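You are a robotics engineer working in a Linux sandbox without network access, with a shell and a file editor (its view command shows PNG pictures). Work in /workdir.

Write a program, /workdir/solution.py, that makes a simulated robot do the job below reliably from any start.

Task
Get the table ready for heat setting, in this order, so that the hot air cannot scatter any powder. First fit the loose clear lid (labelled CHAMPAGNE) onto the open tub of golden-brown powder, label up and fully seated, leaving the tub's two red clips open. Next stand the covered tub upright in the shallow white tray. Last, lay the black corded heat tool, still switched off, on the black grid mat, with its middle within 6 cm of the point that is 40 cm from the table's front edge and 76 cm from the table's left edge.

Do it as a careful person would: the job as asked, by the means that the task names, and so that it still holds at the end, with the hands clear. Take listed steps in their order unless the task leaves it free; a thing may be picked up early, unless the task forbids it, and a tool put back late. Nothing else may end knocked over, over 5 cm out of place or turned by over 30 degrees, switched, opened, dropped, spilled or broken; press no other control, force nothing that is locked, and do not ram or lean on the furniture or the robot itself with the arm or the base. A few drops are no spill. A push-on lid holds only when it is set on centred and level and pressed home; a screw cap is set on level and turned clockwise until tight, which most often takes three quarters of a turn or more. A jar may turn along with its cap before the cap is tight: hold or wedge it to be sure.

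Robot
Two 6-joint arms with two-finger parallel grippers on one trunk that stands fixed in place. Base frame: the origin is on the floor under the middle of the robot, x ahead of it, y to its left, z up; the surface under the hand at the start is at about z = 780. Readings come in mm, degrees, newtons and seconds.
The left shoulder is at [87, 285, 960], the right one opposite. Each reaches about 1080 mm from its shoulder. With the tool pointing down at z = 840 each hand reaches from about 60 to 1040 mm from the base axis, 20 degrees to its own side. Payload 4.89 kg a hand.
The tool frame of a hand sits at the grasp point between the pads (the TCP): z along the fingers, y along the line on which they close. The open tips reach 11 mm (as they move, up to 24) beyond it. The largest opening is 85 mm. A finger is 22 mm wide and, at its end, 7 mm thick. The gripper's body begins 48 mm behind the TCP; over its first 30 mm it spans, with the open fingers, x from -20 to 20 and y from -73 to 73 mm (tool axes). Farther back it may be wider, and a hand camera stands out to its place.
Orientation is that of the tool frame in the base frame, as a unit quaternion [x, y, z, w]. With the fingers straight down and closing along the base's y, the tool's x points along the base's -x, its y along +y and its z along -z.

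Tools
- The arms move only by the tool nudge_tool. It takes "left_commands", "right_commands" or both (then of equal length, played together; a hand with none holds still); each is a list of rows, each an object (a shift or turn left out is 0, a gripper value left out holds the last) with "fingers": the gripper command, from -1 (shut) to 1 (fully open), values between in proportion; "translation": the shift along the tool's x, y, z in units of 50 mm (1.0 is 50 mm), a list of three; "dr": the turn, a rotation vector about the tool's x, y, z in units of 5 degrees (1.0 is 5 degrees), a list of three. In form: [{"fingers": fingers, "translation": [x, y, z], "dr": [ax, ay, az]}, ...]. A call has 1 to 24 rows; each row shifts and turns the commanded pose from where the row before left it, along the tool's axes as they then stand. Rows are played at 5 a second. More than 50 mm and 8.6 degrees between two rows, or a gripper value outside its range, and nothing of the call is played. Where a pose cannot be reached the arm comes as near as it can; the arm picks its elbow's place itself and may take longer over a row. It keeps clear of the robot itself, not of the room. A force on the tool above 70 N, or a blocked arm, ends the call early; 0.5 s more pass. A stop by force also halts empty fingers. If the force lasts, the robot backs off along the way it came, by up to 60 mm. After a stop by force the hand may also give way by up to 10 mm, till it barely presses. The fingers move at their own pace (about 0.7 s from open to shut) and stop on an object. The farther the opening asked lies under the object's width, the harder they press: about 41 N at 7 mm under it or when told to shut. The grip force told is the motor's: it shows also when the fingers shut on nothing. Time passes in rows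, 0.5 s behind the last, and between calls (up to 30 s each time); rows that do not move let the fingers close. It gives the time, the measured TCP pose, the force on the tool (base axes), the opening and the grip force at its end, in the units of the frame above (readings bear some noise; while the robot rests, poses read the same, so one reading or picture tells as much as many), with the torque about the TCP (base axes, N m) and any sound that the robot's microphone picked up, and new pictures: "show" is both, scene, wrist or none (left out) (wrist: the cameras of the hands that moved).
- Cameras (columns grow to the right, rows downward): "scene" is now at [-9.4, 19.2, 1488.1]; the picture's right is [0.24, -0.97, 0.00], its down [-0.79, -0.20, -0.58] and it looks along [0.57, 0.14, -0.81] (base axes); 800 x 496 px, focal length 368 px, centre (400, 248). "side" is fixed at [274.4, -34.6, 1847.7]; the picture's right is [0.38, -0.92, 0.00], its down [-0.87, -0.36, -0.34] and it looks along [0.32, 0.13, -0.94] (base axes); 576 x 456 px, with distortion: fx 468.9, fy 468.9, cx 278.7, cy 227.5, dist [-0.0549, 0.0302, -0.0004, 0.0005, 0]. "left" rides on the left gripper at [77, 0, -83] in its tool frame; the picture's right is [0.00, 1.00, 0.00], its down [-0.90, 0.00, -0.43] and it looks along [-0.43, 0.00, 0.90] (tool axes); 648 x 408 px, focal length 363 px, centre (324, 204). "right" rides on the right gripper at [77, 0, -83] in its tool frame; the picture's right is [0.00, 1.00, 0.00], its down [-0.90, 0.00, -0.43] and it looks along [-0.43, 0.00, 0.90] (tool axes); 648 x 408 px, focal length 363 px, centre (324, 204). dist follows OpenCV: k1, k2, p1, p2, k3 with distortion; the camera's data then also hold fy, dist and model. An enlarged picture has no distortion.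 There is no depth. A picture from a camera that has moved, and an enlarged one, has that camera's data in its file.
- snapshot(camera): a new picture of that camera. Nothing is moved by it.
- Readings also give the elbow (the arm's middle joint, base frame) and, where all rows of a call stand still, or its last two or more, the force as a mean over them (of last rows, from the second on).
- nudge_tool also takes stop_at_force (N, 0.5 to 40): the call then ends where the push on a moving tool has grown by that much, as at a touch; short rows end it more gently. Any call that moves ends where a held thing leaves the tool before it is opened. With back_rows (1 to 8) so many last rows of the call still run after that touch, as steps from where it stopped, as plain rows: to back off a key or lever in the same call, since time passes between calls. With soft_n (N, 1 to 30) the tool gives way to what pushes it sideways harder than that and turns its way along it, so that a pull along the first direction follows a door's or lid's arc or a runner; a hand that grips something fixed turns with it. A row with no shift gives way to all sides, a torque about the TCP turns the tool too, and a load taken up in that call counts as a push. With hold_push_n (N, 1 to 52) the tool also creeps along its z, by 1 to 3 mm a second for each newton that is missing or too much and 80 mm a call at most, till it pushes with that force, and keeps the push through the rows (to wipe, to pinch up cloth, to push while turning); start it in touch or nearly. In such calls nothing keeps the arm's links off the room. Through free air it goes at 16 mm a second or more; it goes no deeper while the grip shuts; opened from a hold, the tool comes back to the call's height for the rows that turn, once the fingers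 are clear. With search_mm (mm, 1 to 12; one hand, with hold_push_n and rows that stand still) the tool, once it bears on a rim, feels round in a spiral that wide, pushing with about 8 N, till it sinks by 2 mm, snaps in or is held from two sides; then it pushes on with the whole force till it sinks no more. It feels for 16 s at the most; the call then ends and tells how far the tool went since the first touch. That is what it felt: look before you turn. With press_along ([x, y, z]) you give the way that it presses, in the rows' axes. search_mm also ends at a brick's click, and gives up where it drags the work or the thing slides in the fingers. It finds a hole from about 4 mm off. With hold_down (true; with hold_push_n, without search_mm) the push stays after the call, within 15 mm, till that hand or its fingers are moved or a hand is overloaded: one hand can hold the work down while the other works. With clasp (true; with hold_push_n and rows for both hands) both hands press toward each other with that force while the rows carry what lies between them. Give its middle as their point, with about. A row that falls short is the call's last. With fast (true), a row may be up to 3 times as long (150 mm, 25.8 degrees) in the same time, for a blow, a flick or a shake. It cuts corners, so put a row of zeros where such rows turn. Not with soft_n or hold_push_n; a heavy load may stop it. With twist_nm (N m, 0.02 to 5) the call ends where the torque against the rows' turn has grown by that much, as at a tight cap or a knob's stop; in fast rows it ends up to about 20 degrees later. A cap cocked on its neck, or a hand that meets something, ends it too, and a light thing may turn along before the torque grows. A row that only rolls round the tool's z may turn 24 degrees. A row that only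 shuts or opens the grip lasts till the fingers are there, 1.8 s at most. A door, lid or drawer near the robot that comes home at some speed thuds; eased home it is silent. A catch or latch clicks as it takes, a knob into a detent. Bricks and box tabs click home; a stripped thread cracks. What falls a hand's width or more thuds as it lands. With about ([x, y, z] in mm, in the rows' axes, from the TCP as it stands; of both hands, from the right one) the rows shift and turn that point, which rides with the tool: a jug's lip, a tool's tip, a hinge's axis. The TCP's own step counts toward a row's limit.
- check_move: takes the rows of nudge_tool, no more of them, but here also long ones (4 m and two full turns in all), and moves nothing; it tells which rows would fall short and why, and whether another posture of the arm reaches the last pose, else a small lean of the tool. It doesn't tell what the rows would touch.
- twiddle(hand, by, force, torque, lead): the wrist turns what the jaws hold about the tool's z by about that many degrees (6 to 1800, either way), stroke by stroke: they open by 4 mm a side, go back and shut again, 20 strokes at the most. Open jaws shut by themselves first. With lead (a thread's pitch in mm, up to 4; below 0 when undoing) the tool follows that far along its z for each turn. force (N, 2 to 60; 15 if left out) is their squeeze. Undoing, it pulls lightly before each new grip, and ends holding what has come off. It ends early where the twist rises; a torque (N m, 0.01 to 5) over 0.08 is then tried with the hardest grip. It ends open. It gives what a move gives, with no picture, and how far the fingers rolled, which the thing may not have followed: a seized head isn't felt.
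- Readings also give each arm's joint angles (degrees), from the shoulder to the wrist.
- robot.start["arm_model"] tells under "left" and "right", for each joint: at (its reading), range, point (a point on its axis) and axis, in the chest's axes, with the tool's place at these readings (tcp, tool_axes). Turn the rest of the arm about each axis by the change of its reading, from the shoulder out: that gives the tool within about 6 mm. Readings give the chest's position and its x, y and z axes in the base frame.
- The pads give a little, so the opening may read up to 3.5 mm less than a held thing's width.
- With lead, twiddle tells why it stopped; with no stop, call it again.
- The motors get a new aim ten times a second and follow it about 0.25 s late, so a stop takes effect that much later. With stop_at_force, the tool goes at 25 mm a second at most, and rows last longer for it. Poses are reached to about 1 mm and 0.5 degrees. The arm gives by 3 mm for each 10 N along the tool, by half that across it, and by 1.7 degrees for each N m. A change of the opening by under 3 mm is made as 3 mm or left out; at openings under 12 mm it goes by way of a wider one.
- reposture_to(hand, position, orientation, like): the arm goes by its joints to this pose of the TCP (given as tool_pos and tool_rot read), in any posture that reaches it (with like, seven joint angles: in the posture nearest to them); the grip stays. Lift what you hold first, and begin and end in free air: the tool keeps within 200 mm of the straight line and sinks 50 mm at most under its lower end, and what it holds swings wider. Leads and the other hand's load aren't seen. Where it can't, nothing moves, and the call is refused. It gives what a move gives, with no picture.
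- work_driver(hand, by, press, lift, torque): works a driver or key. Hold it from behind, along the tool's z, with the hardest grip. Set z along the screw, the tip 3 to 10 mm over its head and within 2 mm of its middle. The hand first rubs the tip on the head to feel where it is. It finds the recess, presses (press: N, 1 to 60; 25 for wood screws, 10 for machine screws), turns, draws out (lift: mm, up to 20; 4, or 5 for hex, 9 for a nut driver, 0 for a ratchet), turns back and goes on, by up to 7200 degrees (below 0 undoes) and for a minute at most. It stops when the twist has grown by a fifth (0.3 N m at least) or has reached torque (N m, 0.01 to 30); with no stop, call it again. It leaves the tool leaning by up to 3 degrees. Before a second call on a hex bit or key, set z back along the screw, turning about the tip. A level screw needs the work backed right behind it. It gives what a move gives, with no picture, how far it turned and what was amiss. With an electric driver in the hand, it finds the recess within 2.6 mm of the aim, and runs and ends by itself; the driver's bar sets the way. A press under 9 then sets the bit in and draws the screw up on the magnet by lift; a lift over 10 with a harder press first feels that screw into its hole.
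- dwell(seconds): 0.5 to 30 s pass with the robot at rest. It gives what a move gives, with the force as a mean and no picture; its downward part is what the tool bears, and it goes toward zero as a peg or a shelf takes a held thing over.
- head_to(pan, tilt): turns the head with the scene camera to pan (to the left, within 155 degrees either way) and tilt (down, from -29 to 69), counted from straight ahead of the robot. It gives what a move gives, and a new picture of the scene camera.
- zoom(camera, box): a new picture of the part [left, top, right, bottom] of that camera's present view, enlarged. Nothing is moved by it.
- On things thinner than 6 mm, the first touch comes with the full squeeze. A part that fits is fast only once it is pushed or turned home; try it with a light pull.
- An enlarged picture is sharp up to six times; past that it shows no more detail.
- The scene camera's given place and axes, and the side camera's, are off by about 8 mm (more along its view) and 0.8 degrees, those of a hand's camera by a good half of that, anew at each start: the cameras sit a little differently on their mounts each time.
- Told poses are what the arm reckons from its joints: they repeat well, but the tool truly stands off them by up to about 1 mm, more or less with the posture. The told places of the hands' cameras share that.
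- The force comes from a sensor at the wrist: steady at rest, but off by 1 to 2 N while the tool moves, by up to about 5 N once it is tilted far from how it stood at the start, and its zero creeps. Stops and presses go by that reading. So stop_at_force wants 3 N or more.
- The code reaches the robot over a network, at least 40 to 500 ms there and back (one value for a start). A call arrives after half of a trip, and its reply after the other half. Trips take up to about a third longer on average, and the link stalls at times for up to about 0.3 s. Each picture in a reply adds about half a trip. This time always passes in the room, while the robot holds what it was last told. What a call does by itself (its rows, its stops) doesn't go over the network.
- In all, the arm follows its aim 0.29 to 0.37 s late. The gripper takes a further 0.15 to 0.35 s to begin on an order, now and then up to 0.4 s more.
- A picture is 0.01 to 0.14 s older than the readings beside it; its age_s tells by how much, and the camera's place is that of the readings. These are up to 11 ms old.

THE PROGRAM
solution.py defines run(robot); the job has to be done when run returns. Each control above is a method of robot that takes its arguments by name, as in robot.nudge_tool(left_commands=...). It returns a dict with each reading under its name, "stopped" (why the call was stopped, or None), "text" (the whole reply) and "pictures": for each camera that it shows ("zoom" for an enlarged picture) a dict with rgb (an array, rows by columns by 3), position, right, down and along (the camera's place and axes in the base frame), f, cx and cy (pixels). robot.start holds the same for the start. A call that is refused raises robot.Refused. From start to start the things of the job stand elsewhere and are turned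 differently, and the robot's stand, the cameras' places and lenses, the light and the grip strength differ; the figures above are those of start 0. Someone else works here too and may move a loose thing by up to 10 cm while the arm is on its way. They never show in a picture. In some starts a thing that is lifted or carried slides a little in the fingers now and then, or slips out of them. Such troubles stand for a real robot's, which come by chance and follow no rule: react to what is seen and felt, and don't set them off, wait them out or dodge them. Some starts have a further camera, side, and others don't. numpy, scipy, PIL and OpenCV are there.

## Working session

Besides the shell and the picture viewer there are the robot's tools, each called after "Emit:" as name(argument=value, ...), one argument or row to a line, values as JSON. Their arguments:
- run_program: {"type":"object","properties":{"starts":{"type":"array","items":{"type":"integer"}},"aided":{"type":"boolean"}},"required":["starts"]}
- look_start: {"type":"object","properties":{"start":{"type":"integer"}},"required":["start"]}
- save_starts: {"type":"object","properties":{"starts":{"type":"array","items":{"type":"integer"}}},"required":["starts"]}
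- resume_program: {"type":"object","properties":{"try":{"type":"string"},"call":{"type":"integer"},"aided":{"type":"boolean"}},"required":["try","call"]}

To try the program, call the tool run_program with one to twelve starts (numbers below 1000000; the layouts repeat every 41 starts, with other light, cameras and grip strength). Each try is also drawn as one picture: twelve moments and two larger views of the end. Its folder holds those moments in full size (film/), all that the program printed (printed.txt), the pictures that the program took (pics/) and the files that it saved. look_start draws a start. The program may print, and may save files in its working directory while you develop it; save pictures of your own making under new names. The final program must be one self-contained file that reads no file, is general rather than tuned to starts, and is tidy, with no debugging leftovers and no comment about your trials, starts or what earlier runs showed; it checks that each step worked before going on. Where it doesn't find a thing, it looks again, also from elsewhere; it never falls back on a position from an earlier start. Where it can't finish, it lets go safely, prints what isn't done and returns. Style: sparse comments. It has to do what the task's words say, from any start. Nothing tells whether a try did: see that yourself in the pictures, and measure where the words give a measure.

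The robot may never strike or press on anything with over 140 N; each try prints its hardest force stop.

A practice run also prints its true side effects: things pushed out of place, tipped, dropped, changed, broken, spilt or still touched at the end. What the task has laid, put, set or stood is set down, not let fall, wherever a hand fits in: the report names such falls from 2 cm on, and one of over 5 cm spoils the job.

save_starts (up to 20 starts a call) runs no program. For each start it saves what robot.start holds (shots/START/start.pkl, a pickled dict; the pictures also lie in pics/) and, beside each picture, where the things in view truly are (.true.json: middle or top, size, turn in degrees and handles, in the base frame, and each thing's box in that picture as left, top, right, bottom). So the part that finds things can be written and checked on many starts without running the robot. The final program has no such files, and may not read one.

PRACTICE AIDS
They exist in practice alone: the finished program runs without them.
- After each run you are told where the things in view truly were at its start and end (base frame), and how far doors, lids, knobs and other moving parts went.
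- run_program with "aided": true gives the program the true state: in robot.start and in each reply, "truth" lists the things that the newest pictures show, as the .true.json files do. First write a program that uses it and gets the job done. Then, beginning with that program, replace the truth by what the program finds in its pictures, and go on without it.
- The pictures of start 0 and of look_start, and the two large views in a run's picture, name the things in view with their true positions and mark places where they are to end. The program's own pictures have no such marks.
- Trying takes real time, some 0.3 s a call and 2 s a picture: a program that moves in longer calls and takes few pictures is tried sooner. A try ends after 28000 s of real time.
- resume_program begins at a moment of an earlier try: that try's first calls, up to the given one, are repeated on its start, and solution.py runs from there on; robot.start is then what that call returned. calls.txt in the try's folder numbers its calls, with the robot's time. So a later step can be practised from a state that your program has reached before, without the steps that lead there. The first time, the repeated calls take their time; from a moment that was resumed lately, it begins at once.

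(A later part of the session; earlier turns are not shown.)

Emit:
run_program(
  starts=[4153,5331,5334,5336,5341,5345,5348,5352,5357,5360,5364,5367],
)

```text
start 4153: the program ran to its end; ended at 222 s after 110 calls; force stops 0; side effects: none; picture: runs/028_start4153/film.png
truly, at the start (base frame, mm): champagne powder tub middle [623.0, 140.0, 807.0], turned -138.0 degrees; powder catch tray middle [416.0, 443.0, 791.0], turned -139.0 degrees; heat tool middle [456.0, -170.0, 805.0], turned 81.0 degrees; glass mat top [690.0, 295.0, 786.0], turned -90.0 degrees; big dandelion stamp middle [679.0, 469.0, 788.0], turned -90.0 degrees; second dandelion stamp middle [680.0, 488.0, 788.0], turned -90.0 degrees; thank you stamp middle [650.0, 519.0, 788.0], turned -90.0 degrees; love stamp middle [668.0, 527.0, 788.0], turned -90.0 degrees; left clip middle [661.0, 174.0, 822.0], turned to 62.0 degrees (shut 0.0, open 95.0); puffball stamp middle [733.0, 482.0, 788.0], turned -90.0 degrees; clear stamp sheet middle [708.0, 517.0, 786.0], turned -66.0 degrees; hello stamp middle [689.0, 541.0, 788.0], turned -90.0 degrees; flower mug sticker middle [792.0, 418.0, 788.0], turned -90.0 degrees; heat tool switch middle [457.0, -167.0, 835.0], slid to 0.0 (shut 0.0, open 8.0); wish stamp middle [726.0, 551.0, 788.0], turned -90.0 degrees; champagne tub lid middle [470.0, 50.0, 786.0], turned -65.0 degrees
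truly, at the end (base frame, mm): champagne powder tub middle [416.0, 440.0, 805.0], turned -49.0 degrees; powder catch tray middle [416.0, 443.0, 791.0], turned -139.0 degrees; heat tool middle [698.0, 290.0, 811.0], turned -74.0 degrees; glass mat top [690.0, 295.0, 786.0], turned -90.0 degrees; blank cream card middle [615.0, 750.0, 780.0], its own corners [[585.0, 797.0, 780.0], [579.0, 707.0, 780.0], [645.0, 703.0, 780.0], [651.0, 792.0, 780.0]], 100% lying open; kraft gift tag middle [610.0, 865.0, 780.0], its own corners [[585.0, 891.0, 780.0], [590.0, 821.0, 780.0], [636.0, 825.0, 780.0], [631.0, 894.0, 780.0]], 100% lying open; blank black card middle [615.0, 635.0, 780.0], its own corners [[580.0, 674.0, 780.0], [584.0, 592.0, 780.0], [650.0, 596.0, 780.0], [646.0, 678.0, 780.0]], 100% lying open; left clip middle [383.0, 479.0, 820.0], turned to 63.2 degrees (shut 0.0, open 95.0); thanks wood stamp middle [705.0, 860.0, 793.0], turned -84.0 degrees; coral ink lid middle [720.0, 750.0, 793.0], turned -94.0 degrees; coral ink pad middle [720.0, 750.0, 787.0], turned -94.0 degrees; fine brush middle [585.0, -310.0, 785.0], turned -88.0 degrees; champagne tub lid middle [416.0, 440.0, 823.0], turned -49.0 degrees
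truly, parts that move: left clip turns from 0 (shut) to 95 (open) degrees: 62 at the start, 62 to 63.2 on the way, 63.2 at the end; heat tool switch slides from 0 (shut) to 8 (open) mm: 0 at the start, 0 to 0 on the way, 0 at the end; right clip turns from 0 (shut) to 95 (open) degrees: 96 at the start, 96 to 96 on the way, 96 at the end; buttons tub left clip turns from 0 (shut) to 95 (open) degrees: -0 at the start, -0 to -0 on the way, -0 at the end
Done.

start 5331: the program ran to its end; ended at 262 s after 143 calls; force stops 0; side effects: none; picture: runs/028_start5331/film.png
truly, at the start (base frame, mm): champagne powder tub middle [1064.0, 140.0, 807.0], turned -50.0 degrees; powder catch tray middle [486.0, 410.0, 791.0], turned 167.0 degrees; heat tool middle [796.0, -352.0, 805.0], turned -97.0 degrees; glass mat top [790.0, 245.0, 786.0], turned -90.0 degrees; powder spoon middle [700.0, -185.0, 787.0], turned 82.0 degrees; champagne tub lid middle [570.0, 0.0, 786.0], turned -65.0 degrees; heat tool switch middle [795.0, -355.0, 835.0], slid to 0.0 (shut 0.0, open 8.0); fine brush middle [685.0, -360.0, 785.0], turned -88.0 degrees; clear ink lid middle [895.0, -185.0, 793.0], turned -86.0 degrees; clear ink pad middle [895.0, -185.0, 787.0], turned -86.0 degrees; long acrylic block middle [885.0, -290.0, 789.0], turned -87.0 degrees; birthday stamp middle [885.0, -290.0, 781.0], turned 93.0 degrees; thank you stamp middle [750.0, 469.0, 788.0], turned -90.0 degrees; clear stamp sheet middle [808.0, 467.0, 786.0], turned -66.0 degrees; black ink lid middle [995.0, -185.0, 793.0], turned -93.0 degrees; square acrylic block middle [965.0, -290.0, 786.0], turned -96.0 degrees
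truly, at the end (base frame, mm): champagne powder tub middle [487.0, 411.0, 805.0], turned -103.0 degrees; powder catch tray middle [486.0, 410.0, 791.0], turned 167.0 degrees; heat tool middle [793.0, 236.0, 811.0], turned -76.0 degrees; glass mat top [790.0, 245.0, 786.0], turned -90.0 degrees; kraft gift tag middle [710.0, 815.0, 780.0], its own corners [[685.0, 841.0, 780.0], [690.0, 771.0, 780.0], [736.0, 775.0, 780.0], [731.0, 844.0, 780.0]], 100% lying open; left clip middle [499.0, 461.0, 820.0], turned to 63.0 degrees (shut 0.0, open 95.0); blank cream card middle [715.0, 700.0, 780.0], its own corners [[685.0, 747.0, 780.0], [679.0, 657.0, 780.0], [745.0, 653.0, 780.0], [751.0, 742.0, 780.0]], 100% lying open
truly, parts that move: heat tool switch slides from 0 (shut) to 8 (open) mm: 0 at the start, 0 to 0 on the way, 0 at the end; left clip turns from 0 (shut) to 95 (open) degrees: 62 at the start, 62 to 63 on the way, 63 at the end; right clip turns from 0 (shut) to 95 (open) degrees: 96 at the start, 96 to 96 on the way, 96 at the end; buttons tub left clip turns from 0 (shut) to 95 (open) degrees: -0 at the start, -0 to -0 on the way, -0 at the end; spare tub left clip turns from 0 (shut) to 95 (open) degrees: -0 at the start, -0 to -0 on the way, -0 at the end; buttons tub right clip turns from 0 (shut) to 95 (open) degrees: -0 at the start, -0 to -0 on the way, -0 at the end; spare tub right clip turns from 0 (shut) to 95 (open) degrees: -0 at the start, -0 to -0 on the way, -0 at the end; stamp cleaner spray trigger turns from 0 (shut) to 20 (open) degrees: -0 at the start, -0 to -0 on the way, -0 at the end
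Done.

start 5334: the program ran to its end; ended at 293 s after 145 calls; force stops 0; side effects: none; picture: runs/028_start5334/film.png
truly, at the start (base frame, mm): champagne powder tub middle [840.0, 302.0, 807.0], turned -92.0 degrees; powder catch tray middle [440.0, 509.0, 791.0], turned 154.0 degrees; heat tool middle [521.0, -318.0, 805.0], turned 94.0 degrees; glass mat top [740.0, 245.0, 786.0], turned -90.0 degrees; champagne tub lid middle [520.0, 0.0, 786.0], turned -65.0 degrees; powder spoon middle [650.0, -185.0, 787.0], turned 82.0 degrees; heat tool switch middle [521.0, -315.0, 835.0], slid to 0.0 (shut 0.0, open 8.0); thank you stamp middle [700.0, 469.0, 788.0], turned -90.0 degrees; love stamp middle [718.0, 477.0, 788.0], turned -90.0 degrees; big dandelion stamp middle [729.0, 419.0, 788.0], turned -90.0 degrees; second dandelion stamp middle [730.0, 438.0, 788.0], turned -90.0 degrees; blank black card middle [665.0, 585.0, 780.0], its own corners [[630.0, 624.0, 780.0], [634.0, 542.0, 780.0], [700.0, 546.0, 780.0], [696.0, 628.0, 780.0]], 100% lying open; fine brush middle [635.0, -360.0, 785.0], turned -88.0 degrees; clear stamp sheet middle [758.0, 467.0, 786.0], turned -66.0 degrees; clear ink lid middle [845.0, -185.0, 793.0], turned -86.0 degrees; clear ink pad middle [845.0, -185.0, 787.0], turned -86.0 degrees
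truly, at the end (base frame, mm): champagne powder tub middle [438.0, 508.0, 805.0], turned -116.0 degrees; powder catch tray middle [440.0, 509.0, 791.0], turned 154.0 degrees; heat tool middle [754.0, 235.0, 811.0], turned -70.0 degrees; glass mat top [740.0, 245.0, 786.0], turned -90.0 degrees; left clip middle [460.0, 554.0, 820.0], turned to 64.6 degrees (shut 0.0, open 95.0); champagne tub lid middle [438.0, 508.0, 823.0], turned -116.0 degrees; kraft gift tag middle [660.0, 815.0, 780.0], its own corners [[635.0, 841.0, 780.0], [640.0, 771.0, 780.0], [686.0, 775.0, 780.0], [681.0, 844.0, 780.0]], 100% lying open; blank cream card middle [665.0, 700.0, 780.0], its own corners [[635.0, 747.0, 780.0], [629.0, 657.0, 780.0], [695.0, 653.0, 780.0], [701.0, 742.0, 780.0]], 100% lying open; white gift tag middle [660.0, 925.0, 780.0], its own corners [[640.0, 955.0, 780.0], [634.0, 885.0, 780.0], [679.0, 881.0, 780.0], [686.0, 951.0, 780.0]], 100% lying open; fine brush middle [635.0, -360.0, 785.0], turned -88.0 degrees; right clip middle [415.0, 461.0, 814.0], turned to 96.0 degrees (shut 0.0, open 95.0); blank black card middle [665.0, 585.0, 780.0], its own corners [[630.0, 624.0, 780.0], [634.0, 542.0, 780.0], [700.0, 546.0, 780.0], [696.0, 628.0, 780.0]], 100% lying open
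truly, parts that move: heat tool switch slides from 0 (shut) to 8 (open) mm: 0 at the start, 0 to 0 on the way, 0 at the end; right clip turns from 0 (shut) to 95 (open) degrees: 96 at the start, 96 to 96 on the way, 96 at the end; left clip turns from 0 (shut) to 95 (open) degrees: 62 at the start, 62 to 64.6 on the way, 64.6 at the end; buttons tub left clip turns from 0 (shut) to 95 (open) degrees: -0 at the start, -0 to -0 on the way, -0 at the end
Trying again: the lid slipped out of the hand.
Done.

start 5336: the program ran to its end; ended at 266 s after 150 calls; force stops 0; side effects: none; picture: runs/028_start5336/film.png
truly, at the start (base frame, mm): champagne powder tub middle [818.0, 61.0, 807.0], turned 96.0 degrees; powder catch tray middle [424.0, 195.0, 791.0], turned -113.0 degrees; heat tool middle [743.0, -343.0, 805.0], turned -101.0 degrees; glass mat top [740.0, 245.0, 786.0], turned -90.0 degrees; dandelion seed stamp middle [718.0, 406.0, 788.0], turned -90.0 degrees; big dandelion stamp middle [729.0, 419.0, 788.0], turned -90.0 degrees; right clip middle [813.0, 113.0, 816.0], turned to 96.0 degrees (shut 0.0, open 95.0); second dandelion stamp middle [730.0, 438.0, 788.0], turned -90.0 degrees; puffball stamp middle [783.0, 432.0, 788.0], turned -90.0 degrees; thank you stamp middle [700.0, 469.0, 788.0], turned -90.0 degrees; flower mug sticker middle [842.0, 368.0, 788.0], turned -90.0 degrees; love stamp middle [718.0, 477.0, 788.0], turned -90.0 degrees; clear stamp sheet middle [758.0, 467.0, 786.0], turned -66.0 degrees; green dandelion panel middle [871.0, 381.0, 787.0], its own corners [[811.0, 415.0, 787.0], [817.0, 338.0, 787.0], [931.0, 347.0, 787.0], [925.0, 424.0, 787.0]], 100% lying open; floral paper panel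 middle [869.0, 383.0, 787.0], its own corners [[797.0, 424.0, 786.0], [809.0, 325.0, 786.0], [942.0, 341.0, 787.0], [930.0, 440.0, 787.0]], 100% lying open; hello stamp middle [739.0, 491.0, 788.0], turned -90.0 degrees
truly, at the end (base frame, mm): champagne powder tub middle [424.0, 194.0, 805.0], turned -24.0 degrees; powder catch tray middle [424.0, 195.0, 791.0], turned -113.0 degrees; heat tool middle [747.0, 247.0, 811.0], turned -75.0 degrees; glass mat top [740.0, 245.0, 786.0], turned -90.0 degrees; kraft gift tag middle [660.0, 815.0, 780.0], its own corners [[635.0, 841.0, 780.0], [640.0, 771.0, 780.0], [686.0, 775.0, 780.0], [681.0, 844.0, 780.0]], 100% lying open; blank cream card middle [665.0, 700.0, 780.0], its own corners [[635.0, 747.0, 780.0], [629.0, 657.0, 780.0], [695.0, 653.0, 780.0], [701.0, 742.0, 780.0]], 100% lying open; white gift tag middle [660.0, 925.0, 780.0], its own corners [[640.0, 955.0, 780.0], [634.0, 885.0, 780.0], [679.0, 881.0, 780.0], [686.0, 951.0, 780.0]], 100% lying open; fine brush middle [635.0, -360.0, 785.0], turned -88.0 degrees
truly, parts that move: right clip turns from 0 (shut) to 95 (open) degrees: 96 at the start, 96 to 96 on the way, 96 at the end; heat tool switch slides from 0 (shut) to 8 (open) mm: 0 at the start, 0 to 0 on the way, 0 at the end; left clip turns from 0 (shut) to 95 (open) degrees: 62 at the start, 62 to 65.3 on the way, 65.3 at the end; buttons tub left clip turns from 0 (shut) to 95 (open) degrees: -0 at the start, -0 to -0 on the way, -0 at the end; spare tub left clip turns from 0 (shut) to 95 (open) degrees: -0 at the start, -0 to -0 on the way, -0 at the end; stamp cleaner spray trigger turns from 0 (shut) to 20 (open) degrees: -0 at the start, -0 to -0 on the way, -0 at the end
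Trying again: the lid slipped out of the hand.
Done.

start 5341: the program ran to its end; ended at 209 s after 110 calls; force stops 0; side effects: none; picture: runs/028_start5341/film.png
truly, at the start (base frame, mm): champagne powder tub middle [835.0, 171.0, 807.0], turned -14.0 degrees; powder catch tray middle [457.0, 316.0, 791.0], turned 82.0 degrees; heat tool middle [546.0, -305.0, 805.0], turned 87.0 degrees; glass mat top [740.0, 195.0, 786.0], turned -90.0 degrees; heat tool switch middle [546.0, -302.0, 835.0], slid to 0.0 (shut 0.0, open 8.0); powder spoon middle [650.0, -235.0, 787.0], turned 82.0 degrees; thank you stamp middle [700.0, 419.0, 788.0], turned -90.0 degrees; love stamp middle [718.0, 427.0, 788.0], turned -90.0 degrees; big dandelion stamp middle [729.0, 369.0, 788.0], turned -90.0 degrees; second dandelion stamp middle [730.0, 388.0, 788.0], turned -90.0 degrees; hello stamp middle [739.0, 441.0, 788.0], turned -90.0 degrees; clear stamp sheet middle [758.0, 417.0, 786.0], turned -66.0 degrees; puffball stamp middle [783.0, 382.0, 788.0], turned -90.0 degrees; blank black card middle [665.0, 535.0, 780.0], its own corners [[630.0, 574.0, 780.0], [634.0, 492.0, 780.0], [700.0, 496.0, 780.0], [696.0, 578.0, 780.0]], 100% lying open; wish stamp middle [776.0, 451.0, 788.0], turned -90.0 degrees; clear ink lid middle [845.0, -235.0, 793.0], turned -86.0 degrees
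truly, at the end (base frame, mm): champagne powder tub middle [457.0, 317.0, 805.0], turned -8.0 degrees; powder catch tray middle [457.0, 316.0, 791.0], turned 82.0 degrees; heat tool middle [748.0, 189.0, 811.0], turned -70.0 degrees; glass mat top [740.0, 195.0, 786.0], turned -90.0 degrees; kraft gift tag middle [660.0, 765.0, 780.0], its own corners [[635.0, 791.0, 780.0], [640.0, 721.0, 780.0], [686.0, 725.0, 780.0], [681.0, 794.0, 780.0]], 100% lying open; fine brush middle [635.0, -410.0, 785.0], turned -88.0 degrees; white gift tag middle [660.0, 875.0, 780.0], its own corners [[640.0, 905.0, 780.0], [634.0, 835.0, 780.0], [679.0, 831.0, 780.0], [686.0, 901.0, 780.0]], 100% lying open; blank cream card middle [665.0, 650.0, 780.0], its own corners [[635.0, 697.0, 780.0], [629.0, 607.0, 780.0], [695.0, 603.0, 780.0], [701.0, 692.0, 780.0]], 100% lying open
truly, parts that move: heat tool switch slides from 0 (shut) to 8 (open) mm: 0 at the start, 0 to 0 on the way, 0 at the end; left clip turns from 0 (shut) to 95 (open) degrees: 62 at the start, 62 to 63.1 on the way, 63.1 at the end; right clip turns from 0 (shut) to 95 (open) degrees: 96 at the start, 96 to 96 on the way, 96 at the end; buttons tub left clip turns from 0 (shut) to 95 (open) degrees: -0 at the start, -0 to -0 on the way, -0 at the end
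Done.

start 5345: the program ran to its end; ended at 328 s after 188 calls; force stops 0; side effects: none; picture: runs/028_start5345/film.png
truly, at the start (base frame, mm): champagne powder tub middle [1026.0, 171.0, 807.0], turned -6.0 degrees; powder catch tray middle [445.0, 298.0, 791.0], turned -33.0 degrees; heat tool middle [712.0, -449.0, 805.0], turned 74.0 degrees; glass mat top [740.0, 195.0, 786.0], turned -90.0 degrees; powder spoon middle [650.0, -235.0, 787.0], turned 82.0 degrees; champagne tub lid middle [520.0, -50.0, 786.0], turned -65.0 degrees; clear ink lid middle [845.0, -235.0, 793.0], turned -86.0 degrees; clear ink pad middle [845.0, -235.0, 787.0], turned -86.0 degrees; heat tool switch middle [713.0, -446.0, 835.0], slid to 0.0 (shut 0.0, open 8.0); fine brush middle [635.0, -410.0, 785.0], turned -88.0 degrees; long acrylic block middle [835.0, -340.0, 789.0], turned -87.0 degrees; birthday stamp middle [835.0, -340.0, 781.0], turned 93.0 degrees; thank you stamp middle [700.0, 419.0, 788.0], turned -90.0 degrees; big dandelion stamp middle [729.0, 369.0, 788.0], turned -90.0 degrees; second dandelion stamp middle [730.0, 388.0, 788.0], turned -90.0 degrees; love stamp middle [718.0, 427.0, 788.0], turned -90.0 degrees
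truly, at the end (base frame, mm): champagne powder tub middle [444.0, 296.0, 805.0], turned 57.0 degrees; powder catch tray middle [445.0, 298.0, 791.0], turned -33.0 degrees; heat tool middle [754.0, 195.0, 811.0], turned -69.0 degrees; glass mat top [740.0, 195.0, 786.0], turned -90.0 degrees; kraft gift tag middle [660.0, 765.0, 780.0], its own corners [[635.0, 791.0, 780.0], [640.0, 721.0, 780.0], [686.0, 725.0, 780.0], [681.0, 794.0, 780.0]], 100% lying open; fine brush middle [635.0, -410.0, 785.0], turned -88.0 degrees; white gift tag middle [660.0, 875.0, 780.0], its own corners [[640.0, 905.0, 780.0], [634.0, 835.0, 780.0], [679.0, 831.0, 780.0], [686.0, 901.0, 780.0]], 100% lying open; blank cream card middle [665.0, 650.0, 780.0], its own corners [[635.0, 697.0, 780.0], [629.0, 607.0, 780.0], [695.0, 603.0, 780.0], [701.0, 692.0, 780.0]], 100% lying open
truly, parts that move: heat tool switch slides from 0 (shut) to 8 (open) mm: 0 at the start, 0 to 0 on the way, 0 at the end; left clip turns from 0 (shut) to 95 (open) degrees: 62 at the start, 62 to 62.3 on the way, 62.3 at the end; right clip turns from 0 (shut) to 95 (open) degrees: 96 at the start, 96 to 96.1 on the way, 96.1 at the end; buttons tub left clip turns from 0 (shut) to 95 (open) degrees: -0 at the start, -0 to -0 on the way, -0 at the end; buttons tub right clip turns from 0 (shut) to 95 (open) degrees: -0 at the start, -0 to -0 on the way, -0 at the end; stamp cleaner spray trigger turns from 0 (shut) to 20 (open) degrees: -0 at the start, -0 to -0 on the way, -0 at the end; spare tub left clip turns from 0 (shut) to 95 (open) degrees: -0 at the start, -0 to -0 on the way, -0 at the end
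Trying again: the lid slipped out of the hand.
Trying again: the covered tub slipped out of the hand.
Done.

start 5348: the program ran to its end; ended at 286 s after 139 calls; force stops 0; side effects: none; picture: runs/028_start5348/film.png
truly, at the start (base frame, mm): champagne powder tub middle [1005.0, 166.0, 807.0], turned 75.0 degrees; powder catch tray middle [490.0, 279.0, 791.0], turned 26.0 degrees; heat tool middle [838.0, -374.0, 805.0], turned -5.0 degrees; glass mat top [790.0, 295.0, 786.0], turned -90.0 degrees; powder spoon middle [700.0, -135.0, 787.0], turned 82.0 degrees; big dandelion stamp middle [779.0, 469.0, 788.0], turned -90.0 degrees; thank you stamp middle [750.0, 519.0, 788.0], turned -90.0 degrees; second dandelion stamp middle [780.0, 488.0, 788.0], turned -90.0 degrees; fine brush middle [685.0, -310.0, 785.0], turned -88.0 degrees; love stamp middle [768.0, 527.0, 788.0], turned -90.0 degrees; champagne tub lid middle [570.0, 50.0, 786.0], turned -65.0 degrees; clear stamp sheet middle [808.0, 517.0, 786.0], turned -66.0 degrees; flower mug sticker middle [892.0, 418.0, 788.0], turned -90.0 degrees; wish stamp middle [826.0, 551.0, 788.0], turned -90.0 degrees
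truly, at the end (base frame, mm): champagne powder tub middle [488.0, 277.0, 805.0], turned 115.0 degrees; powder catch tray middle [490.0, 279.0, 791.0], turned 26.0 degrees; heat tool middle [792.0, 283.0, 811.0], turned -73.0 degrees; glass mat top [790.0, 295.0, 786.0], turned -90.0 degrees; blank cream card middle [715.0, 750.0, 780.0], its own corners [[685.0, 797.0, 780.0], [679.0, 707.0, 780.0], [745.0, 703.0, 780.0], [751.0, 792.0, 780.0]], 100% lying open; kraft gift tag middle [710.0, 865.0, 780.0], its own corners [[685.0, 891.0, 780.0], [690.0, 821.0, 780.0], [736.0, 825.0, 780.0], [731.0, 894.0, 780.0]], 100% lying open
truly, parts that move: left clip turns from 0 (shut) to 95 (open) degrees: 62 at the start, 62 to 67.1 on the way, 67.1 at the end; right clip turns from 0 (shut) to 95 (open) degrees: 96 at the start, 96 to 96 on the way, 96 at the end; buttons tub left clip turns from 0 (shut) to 95 (open) degrees: -0 at the start, -0 to -0 on the way, -0 at the end; spare tub left clip turns from 0 (shut) to 95 (open) degrees: -0 at the start, -0 to -0 on the way, -0 at the end; buttons tub right clip turns from 0 (shut) to 95 (open) degrees: -0 at the start, -0 to -0 on the way, -0 at the end; heat tool switch slides from 0 (shut) to 8 (open) mm: 0 at the start, 0 to 0 on the way, 0 at the end; stamp cleaner spray trigger turns from 0 (shut) to 20 (open) degrees: -0 at the start, -0 to -0 on the way, -0 at the end
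Done.

start 5352: the program ran to its end; ended at 276 s after 141 calls; force stops 0; side effects: none; picture: runs/028_start5352/film.png
truly, at the start (base frame, mm): champagne powder tub middle [927.0, -117.0, 807.0], turned 77.0 degrees; powder catch tray middle [548.0, 169.0, 791.0], turned -8.0 degrees; heat tool middle [775.0, -351.0, 805.0], turned -82.0 degrees; glass mat top [790.0, 195.0, 786.0], turned -90.0 degrees; powder spoon middle [700.0, -235.0, 787.0], turned 82.0 degrees; heat tool switch middle [775.0, -354.0, 835.0], slid to 0.0 (shut 0.0, open 8.0); fine brush middle [685.0, -410.0, 785.0], turned -88.0 degrees; champagne tub lid middle [570.0, -50.0, 786.0], turned -65.0 degrees
truly, at the end (base frame, mm): champagne powder tub middle [546.0, 169.0, 805.0], turned 81.0 degrees; powder catch tray middle [548.0, 169.0, 791.0], turned -8.0 degrees; heat tool middle [796.0, 189.0, 811.0], turned -75.0 degrees; glass mat top [790.0, 195.0, 786.0], turned -90.0 degrees; fine brush middle [685.0, -410.0, 785.0], turned -88.0 degrees; kraft gift tag middle [710.0, 765.0, 780.0], its own corners [[685.0, 791.0, 780.0], [690.0, 721.0, 780.0], [736.0, 725.0, 780.0], [731.0, 794.0, 780.0]], 100% lying open; white gift tag middle [710.0, 875.0, 780.0], its own corners [[690.0, 905.0, 780.0], [684.0, 835.0, 780.0], [729.0, 831.0, 780.0], [736.0, 901.0, 780.0]], 100% lying open
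truly, parts that move: heat tool switch slides from 0 (shut) to 8 (open) mm: 0 at the start, 0 to 0 on the way, 0 at the end; left clip turns from 0 (shut) to 95 (open) degrees: 62 at the start, 62 to 63.5 on the way, 63.5 at the end; right clip turns from 0 (shut) to 95 (open) degrees: 96 at the start, 96 to 96 on the way, 96 at the end; spare tub left clip turns from 0 (shut) to 95 (open) degrees: -0 at the start, -0 to -0 on the way, -0 at the end; stamp cleaner spray trigger turns from 0 (shut) to 20 (open) degrees: -0 at the start, -0 to -0 on the way, -0 at the end; buttons tub left clip turns from 0 (shut) to 95 (open) degrees: -0 at the start, -0 to -0 on the way, -0 at the end
Done.

start 5357: the program ran to its end; ended at 229 s after 125 calls; force stops 0; side effects: none; picture: runs/028_start5357/film.png
truly, at the start (base frame, mm): champagne powder tub middle [821.0, 286.0, 807.0], turned 143.0 degrees; powder catch tray middle [491.0, 440.0, 791.0], turned -13.0 degrees; heat tool middle [607.0, -301.0, 805.0], turned 87.0 degrees; glass mat top [790.0, 195.0, 786.0], turned -90.0 degrees; heat tool switch middle [607.0, -298.0, 835.0], slid to 0.0 (shut 0.0, open 8.0); champagne tub lid middle [570.0, -50.0, 786.0], turned -65.0 degrees; thank you stamp middle [750.0, 419.0, 788.0], turned -90.0 degrees; powder spoon middle [700.0, -235.0, 787.0], turned 82.0 degrees; blank black card middle [715.0, 535.0, 780.0], its own corners [[680.0, 574.0, 780.0], [684.0, 492.0, 780.0], [750.0, 496.0, 780.0], [746.0, 578.0, 780.0]], 100% lying open; love stamp middle [768.0, 427.0, 788.0], turned -90.0 degrees; right clip middle [779.0, 317.0, 816.0], turned to 96.0 degrees (shut 0.0, open 95.0); second dandelion stamp middle [780.0, 388.0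, 788.0], turned -90.0 degrees; big dandelion stamp middle [779.0, 369.0, 788.0], turned -90.0 degrees; clear stamp sheet middle [808.0, 417.0, 786.0], turned -66.0 degrees; wish stamp middle [826.0, 451.0, 788.0], turned -90.0 degrees; sage ink lid middle [820.0, 535.0, 793.0], turned -85.0 degrees
truly, at the end (base frame, mm): champagne powder tub middle [492.0, 439.0, 805.0], turned 77.0 degrees; powder catch tray middle [491.0, 440.0, 791.0], turned -13.0 degrees; heat tool middle [792.0, 191.0, 811.0], turned -71.0 degrees; glass mat top [790.0, 195.0, 786.0], turned -90.0 degrees; right clip middle [503.0, 491.0, 814.0], turned to 96.0 degrees (shut 0.0, open 95.0); fine brush middle [685.0, -410.0, 785.0], turned -88.0 degrees; kraft gift tag middle [710.0, 765.0, 780.0], its own corners [[685.0, 791.0, 780.0], [690.0, 721.0, 780.0], [736.0, 725.0, 780.0], [731.0, 794.0, 780.0]], 100% lying open; white gift tag middle [710.0, 875.0, 780.0], its own corners [[690.0, 905.0, 780.0], [684.0, 835.0, 780.0], [729.0, 831.0, 780.0], [736.0, 901.0, 780.0]], 100% lying open
truly, parts that move: heat tool switch slides from 0 (shut) to 8 (open) mm: 0 at the start, 0 to 0 on the way, 0 at the end; right clip turns from 0 (shut) to 95 (open) degrees: 96 at the start, 96 to 96 on the way, 96 at the end; left clip turns from 0 (shut) to 95 (open) degrees: 62 at the start, 62 to 63.7 on the way, 63.7 at the end; buttons tub left clip turns from 0 (shut) to 95 (open) degrees: -0 at the start, -0 to -0 on the way, -0 at the end
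Done.

start 5360: the program ran to its end; ended at 319 s after 140 calls; force stops 0; side effects: none; picture: runs/028_start5360/film.png
truly, at the start (base frame, mm): champagne powder tub middle [942.0, 223.0, 807.0], turned -157.0 degrees; powder catch tray middle [422.0, 327.0, 791.0], turned 49.0 degrees; heat tool middle [723.0, -401.0, 805.0], turned 28.0 degrees; glass mat top [690.0, 295.0, 786.0], turned -90.0 degrees; dandelion seed stamp middle [668.0, 456.0, 788.0], turned -90.0 degrees; big dandelion stamp middle [679.0, 469.0, 788.0], turned -90.0 degrees; second dandelion stamp middle [680.0, 488.0, 788.0], turned -90.0 degrees; powder spoon middle [600.0, -135.0, 787.0], turned 82.0 degrees; thank you stamp middle [650.0, 519.0, 788.0], turned -90.0 degrees; small word stamp middle [715.0, 475.0, 788.0], turned -90.0 degrees; love stamp middle [668.0, 527.0, 788.0], turned -90.0 degrees; puffball stamp middle [733.0, 482.0, 788.0], turned -90.0 degrees; clear stamp sheet middle [708.0, 517.0, 786.0], turned -66.0 degrees; hello stamp middle [689.0, 541.0, 788.0], turned -90.0 degrees; wish stamp middle [726.0, 551.0, 788.0], turned -90.0 degrees; flower mug sticker middle [792.0, 418.0, 788.0], turned -90.0 degrees
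truly, at the end (base frame, mm): champagne powder tub middle [421.0, 329.0, 805.0], turned -41.0 degrees; powder catch tray middle [422.0, 327.0, 791.0], turned 49.0 degrees; heat tool middle [688.0, 285.0, 811.0], turned -72.0 degrees; glass mat top [690.0, 295.0, 786.0], turned -90.0 degrees; blank cream card middle [615.0, 750.0, 780.0], its own corners [[585.0, 797.0, 780.0], [579.0, 707.0, 780.0], [645.0, 703.0, 780.0], [651.0, 792.0, 780.0]], 100% lying open; kraft gift tag middle [610.0, 865.0, 780.0], its own corners [[585.0, 891.0, 780.0], [590.0, 821.0, 780.0], [636.0, 825.0, 780.0], [631.0, 894.0, 780.0]], 100% lying open; blank black card middle [615.0, 635.0, 780.0], its own corners [[580.0, 674.0, 780.0], [584.0, 592.0, 780.0], [650.0, 596.0, 780.0], [646.0, 678.0, 780.0]], 100% lying open; white gift tag middle [610.0, 975.0, 780.0], its own corners [[590.0, 1005.0, 780.0], [584.0, 935.0, 780.0], [629.0, 931.0, 780.0], [636.0, 1001.0, 780.0]], 100% lying open; thanks wood stamp middle [705.0, 860.0, 793.0], turned -84.0 degrees; coral ink lid middle [720.0, 750.0, 793.0], turned -94.0 degrees; coral ink pad middle [720.0, 750.0, 787.0], turned -94.0 degrees; fine brush middle [585.0, -310.0, 785.0], turned -88.0 degrees
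truly, parts that move: heat tool switch slides from 0 (shut) to 8 (open) mm: 0 at the start, 0 to 0 on the way, 0 at the end; right clip turns from 0 (shut) to 95 (open) degrees: 96 at the start, 96 to 96 on the way, 96 at the end; left clip turns from 0 (shut) to 95 (open) degrees: 62 at the start, 62 to 62 on the way, 62 at the end; buttons tub left clip turns from 0 (shut) to 95 (open) degrees: -0 at the start, -0 to -0 on the way, -0 at the end; buttons tub right clip turns from 0 (shut) to 95 (open) degrees: -0 at the start, -0 to -0 on the way, -0 at the end; spare tub left clip turns from 0 (shut) to 95 (open) degrees: -0 at the start, -0 to -0 on the way, -0 at the end; stamp cleaner spray trigger turns from 0 (shut) to 20 (open) degrees: -0 at the start, -0 to -0 on the way, -0 at the end
Done.

start 5364: the program ran to its end; ended at 233 s after 124 calls; force stops 0; side effects: none; picture: runs/028_start5364/film.png
truly, at the start (base frame, mm): champagne powder tub middle [675.0, 333.0, 807.0], turned -136.0 degrees; powder catch tray middle [407.0, 435.0, 791.0], turned 33.0 degrees; heat tool middle [529.0, -428.0, 805.0], turned -96.0 degrees; glass mat top [690.0, 245.0, 786.0], turned -90.0 degrees; thank you stamp middle [650.0, 469.0, 788.0], turned -90.0 degrees; love stamp middle [668.0, 477.0, 788.0], turned -90.0 degrees; blank black card middle [615.0, 585.0, 780.0], its own corners [[580.0, 624.0, 780.0], [584.0, 542.0, 780.0], [650.0, 546.0, 780.0], [646.0, 628.0, 780.0]], 100% lying open; hello stamp middle [689.0, 491.0, 788.0], turned -90.0 degrees; second dandelion stamp middle [680.0, 438.0, 788.0], turned -90.0 degrees; big dandelion stamp middle [679.0, 419.0, 788.0], turned -90.0 degrees; left clip middle [712.0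, 368.0, 822.0], turned to 62.0 degrees (shut 0.0, open 95.0); right clip middle [637.0, 297.0, 816.0], turned to 96.0 degrees (shut 0.0, open 95.0); clear stamp sheet middle [708.0, 467.0, 786.0], turned -66.0 degrees; powder spoon middle [600.0, -185.0, 787.0], turned 82.0 degrees; wish stamp middle [726.0, 501.0, 788.0], turned -90.0 degrees; puffball stamp middle [733.0, 432.0, 788.0], turned -90.0 degrees
truly, at the end (base frame, mm): champagne powder tub middle [407.0, 436.0, 805.0], turned -57.0 degrees; powder catch tray middle [407.0, 435.0, 791.0], turned 33.0 degrees; heat tool middle [697.0, 251.0, 811.0], turned -75.0 degrees; glass mat top [690.0, 245.0, 786.0], turned -90.0 degrees; kraft gift tag middle [610.0, 815.0, 780.0], its own corners [[585.0, 841.0, 780.0], [590.0, 771.0, 780.0], [636.0, 775.0, 780.0], [631.0, 844.0, 780.0]], 100% lying open; blank cream card middle [615.0, 700.0, 780.0], its own corners [[585.0, 747.0, 780.0], [579.0, 657.0, 780.0], [645.0, 653.0, 780.0], [651.0, 742.0, 780.0]], 100% lying open; white gift tag middle [610.0, 925.0, 780.0], its own corners [[590.0, 955.0, 780.0], [584.0, 885.0, 780.0], [629.0, 881.0, 780.0], [636.0, 951.0, 780.0]], 100% lying open; fine brush middle [585.0, -360.0, 785.0], turned -88.0 degrees; thanks wood stamp middle [705.0, 810.0, 793.0], turned -84.0 degrees; left clip middle [379.0, 479.0, 820.0], turned to 64.8 degrees (shut 0.0, open 95.0); blank black card middle [615.0, 585.0, 780.0], its own corners [[580.0, 624.0, 780.0], [584.0, 542.0, 780.0], [650.0, 546.0, 780.0], [646.0, 628.0, 780.0]], 100% lying open; coral ink lid middle [720.0, 700.0, 793.0], turned -94.0 degrees; handmade wood stamp middle [710.0, 900.0, 793.0], turned -98.0 degrees; coral ink pad middle [720.0, 700.0, 787.0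], turned -94.0 degrees; champagne tub lid middle [407.0, 436.0, 823.0], turned -57.0 degrees
truly, parts that move: left clip turns from 0 (shut) to 95 (open) degrees: 62 at the start, 62 to 64.8 on the way, 64.8 at the end; right clip turns from 0 (shut) to 95 (open) degrees: 96 at the start, 96 to 96 on the way, 96 at the end; heat tool switch slides from 0 (shut) to 8 (open) mm: 0 at the start, 0 to 0 on the way, 0 at the end; spare tub left clip turns from 0 (shut) to 95 (open) degrees: -0 at the start, -0 to -0 on the way, -0 at the end; buttons tub left clip turns from 0 (shut) to 95 (open) degrees: -0 at the start, -0 to -0 on the way, -0 at the end
Done.

start 5367: the program ran to its end; ended at 364 s after 195 calls; force stops 0; side effects: none; picture: runs/028_start5367/film.png
truly, at the start (base frame, mm): champagne powder tub middle [691.0, 181.0, 807.0], turned -78.0 degrees; powder catch tray middle [433.0, 454.0, 791.0], turned 59.0 degrees; heat tool middle [720.0, -419.0, 805.0], turned -79.0 degrees; glass mat top [740.0, 245.0, 786.0], turned -90.0 degrees; left clip middle [680.0, 231.0, 822.0], turned to 62.0 degrees (shut 0.0, open 95.0); powder spoon middle [650.0, -185.0, 787.0], turned 82.0 degrees; thank you stamp middle [700.0, 469.0, 788.0], turned -90.0 degrees; champagne tub lid middle [520.0, 0.0, 786.0], turned -65.0 degrees; big dandelion stamp middle [729.0, 419.0, 788.0], turned -90.0 degrees; love stamp middle [718.0, 477.0, 788.0], turned -90.0 degrees; second dandelion stamp middle [730.0, 438.0, 788.0], turned -90.0 degrees; right clip middle [702.0, 129.0, 816.0], turned to 96.0 degrees (shut 0.0, open 95.0); clear stamp sheet middle [758.0, 467.0, 786.0], turned -66.0 degrees; blank black card middle [665.0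, 585.0, 780.0], its own corners [[630.0, 624.0, 780.0], [634.0, 542.0, 780.0], [700.0, 546.0, 780.0], [696.0, 628.0, 780.0]], 100% lying open; fine brush middle [635.0, -360.0, 785.0], turned -88.0 degrees; wish stamp middle [776.0, 501.0, 788.0], turned -90.0 degrees
truly, at the end (base frame, mm): champagne powder tub middle [433.0, 456.0, 805.0], turned -31.0 degrees; powder catch tray middle [433.0, 454.0, 791.0], turned 59.0 degrees; heat tool middle [745.0, 243.0, 811.0], turned -75.0 degrees; glass mat top [740.0, 245.0, 786.0], turned -90.0 degrees; kraft gift tag middle [660.0, 815.0, 780.0], its own corners [[635.0, 841.0, 780.0], [640.0, 771.0, 780.0], [686.0, 775.0, 780.0], [681.0, 844.0, 780.0]], 100% lying open; blank cream card middle [665.0, 700.0, 780.0], its own corners [[635.0, 747.0, 780.0], [629.0, 657.0, 780.0], [695.0, 653.0, 780.0], [701.0, 742.0, 780.0]], 100% lying open; left clip middle [389.0, 483.0, 820.0], turned to 64.7 degrees (shut 0.0, open 95.0); white gift tag middle [660.0, 925.0, 780.0], its own corners [[640.0, 955.0, 780.0], [634.0, 885.0, 780.0], [679.0, 881.0, 780.0], [686.0, 951.0, 780.0]], 100% lying open; fine brush middle [635.0, -360.0, 785.0], turned -88.0 degrees; champagne tub lid middle [433.0, 456.0, 823.0], turned -31.0 degrees
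truly, parts that move: left clip turns from 0 (shut) to 95 (open) degrees: 62 at the start, 62 to 64.7 on the way, 64.7 at the end; right clip turns from 0 (shut) to 95 (open) degrees: 96 at the start, 96 to 96 on the way, 96 at the end; heat tool switch slides from 0 (shut) to 8 (open) mm: 0 at the start, 0 to 0 on the way, 0 at the end; stamp cleaner spray trigger turns from 0 (shut) to 20 (open) degrees: -0 at the start, -0 to -0 on the way, -0 at the end; spare tub left clip turns from 0 (shut) to 95 (open) degrees: -0 at the start, -0 to -0 on the way, -0 at the end; buttons tub left clip turns from 0 (shut) to 95 (open) degrees: -0 at the start, -0 to -0 on the way, -0 at the end
Trying again: the lid slipped out of the hand.
Trying again: the heat tool slipped out of the hand.
Trying again: the heat tool slipped out of the hand.
Done.
```

```bash
cd /workdir && cmp solution.py runs/028_start5367/solution.py && echo "solution.py is the tested file" && python3 - <<'EOF'
import glob,os,cv2,numpy as np
def tile(p,t,w=400,h=252):
    im=cv2.resize(cv2.imread(p),(w,h),interpolation=cv2.INTER_AREA); cv2.putText(im,t,(4,16),0,0.55,(0,0,0),3); cv2.putText(im,t,(4,16),0,0.55,(0,255,255),1); return im
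def sheet(ts,c):
    while len(ts)%c: ts.append(np.zeros_like(ts[0]))
    return np.vstack([np.hstack(ts[i:i+c]) for i in range(0,len(ts),c)])
A=[];B=[]
for d in sorted(glob.glob('runs/028_*')):
    ps=sorted(glob.glob(d+'/pics/*.png')); z=[p for p in ps if 'zoom' in p][-1]
    A.append(tile(z,d[-4:],266,168)); B.append(tile(ps[-1],d[-4:],266,168))
cv2.imwrite('v/final3.png',sheet(A+B,6))
EOF
tail -66 runs/028_start5367/calls.txt | awk '{printf "%s:%s:%s ", $1,$2,substr($4,1,1)}' | fold -w 200
```

```text
solution.py is the tested file
130:231.6:n 131:231.8:s 132:232.2:z 133:237.4:n 134:237.6:s 135:242.3:n 136:244.5:n 137:244.7:s 138:246.7:n 139:251.1:n 140:251.3:s 141:252.5:n 142:255.6:n 143:257.2:n 144:259.1:n 145:260.6:n 146:261.
6:n 147:263.3:n 148:266.4:n 149:266.5:s 150:268.4:n 151:271.9:n 152:272.1:s 153:273.3:n 154:276.1:n 155:277.8:n 156:279.7:n 157:281.1:n 158:282.2:n 159:283.6:n 160:285.3:n 161:285.4:s 162:287.3:n 163:
288.9:n 164:289.1:s 165:290.3:n 166:293.4:n 167:295.0:n 168:296.8:n 169:300.1:n 170:304.7:n 171:308.6:n 172:312.4:n 173:314.0:n 174:315.4:n 175:316.9:n 176:320.9:n 177:326.3:n 178:326.5:s 179:329.2:n 
180:330.9:n 181:331.1:s 182:332.2:n 183:335.3:n 184:336.8:n 185:338.6:n 186:341.8:n 187:344.4:n 188:348.6:n 189:352.5:n 190:354.1:n 191:355.6:n 192:357.0:n 193:358.8:n 194:358.9:s 195:363.5:n 
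```

View /workdir/v/final3.png

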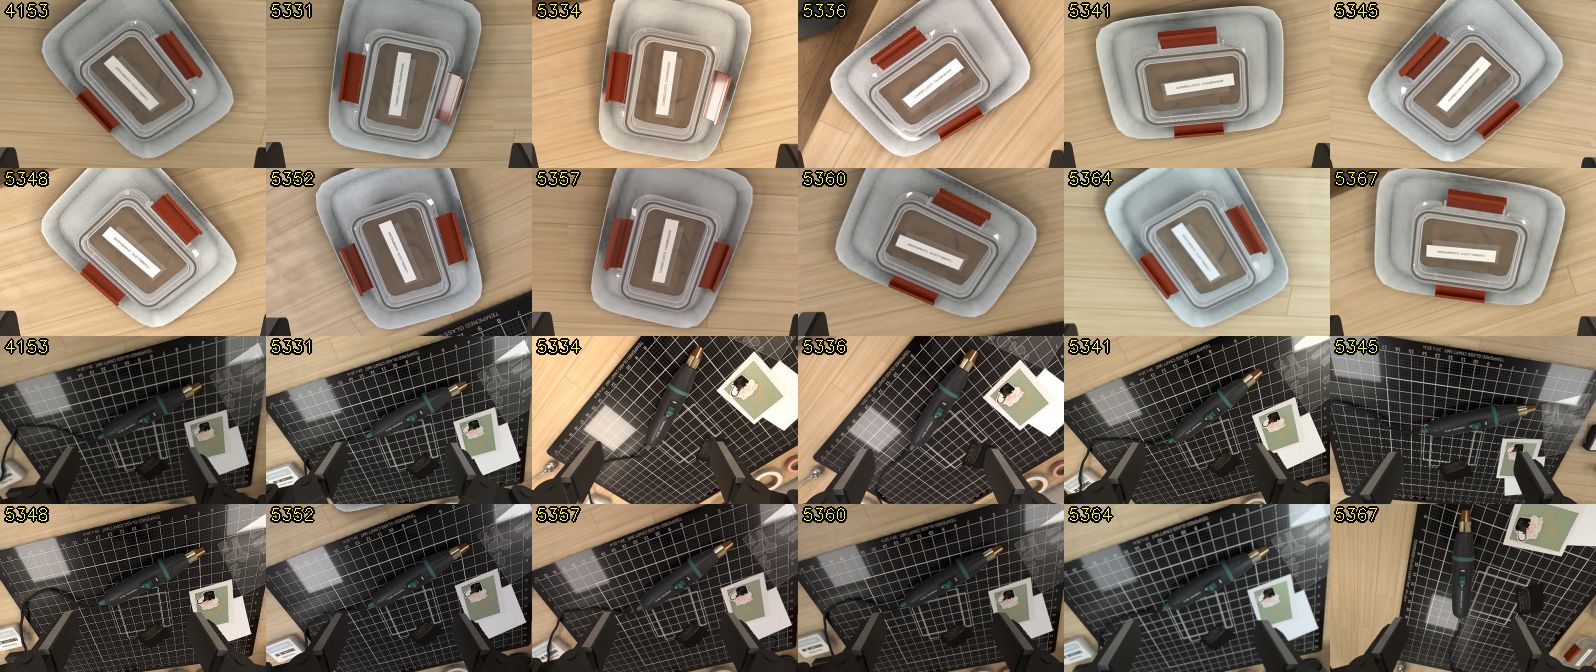

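View /workdir/runs/028_start5367/film.png

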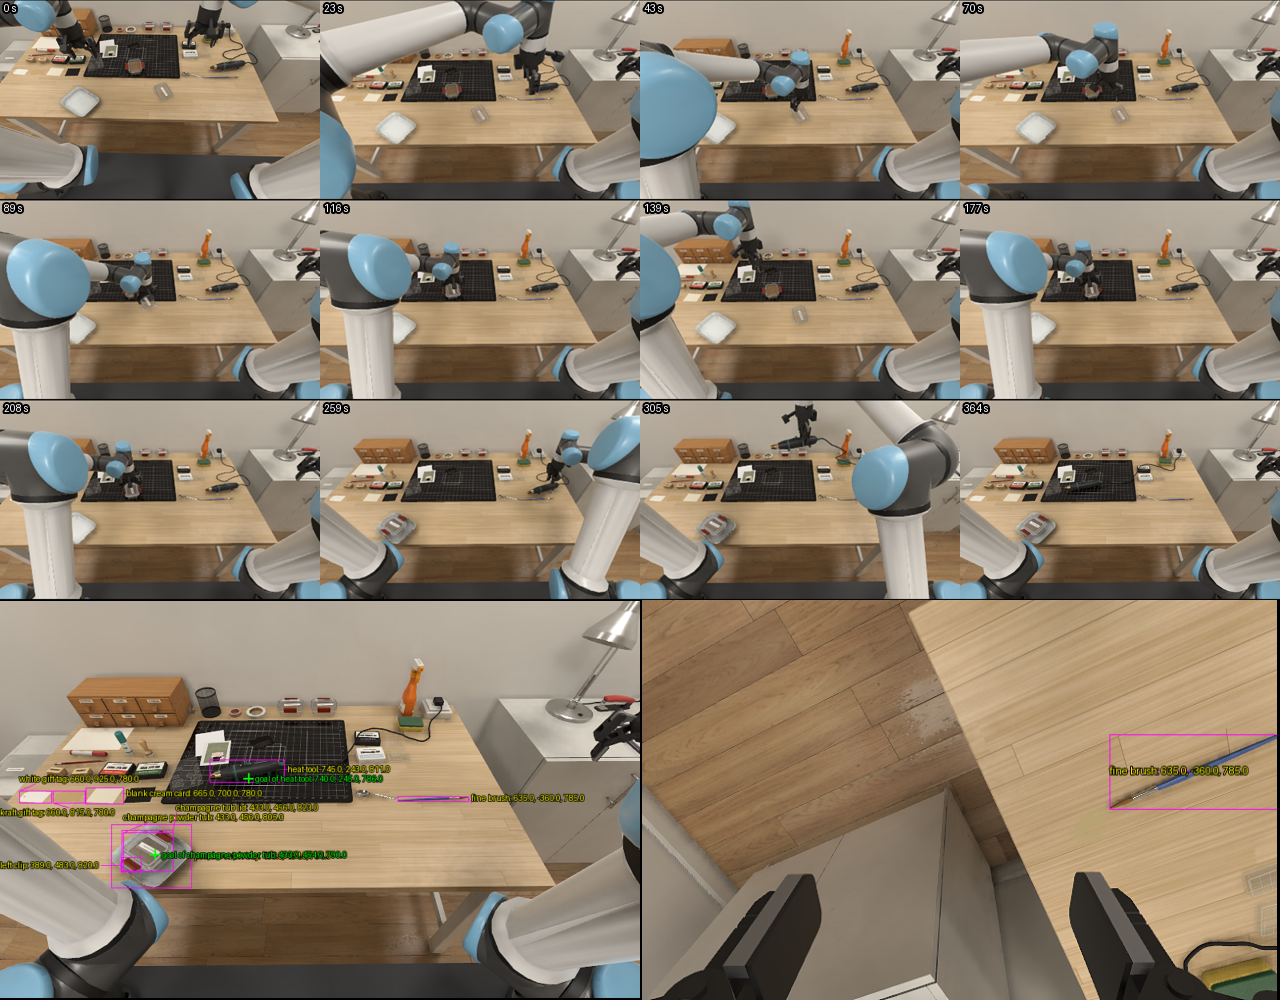

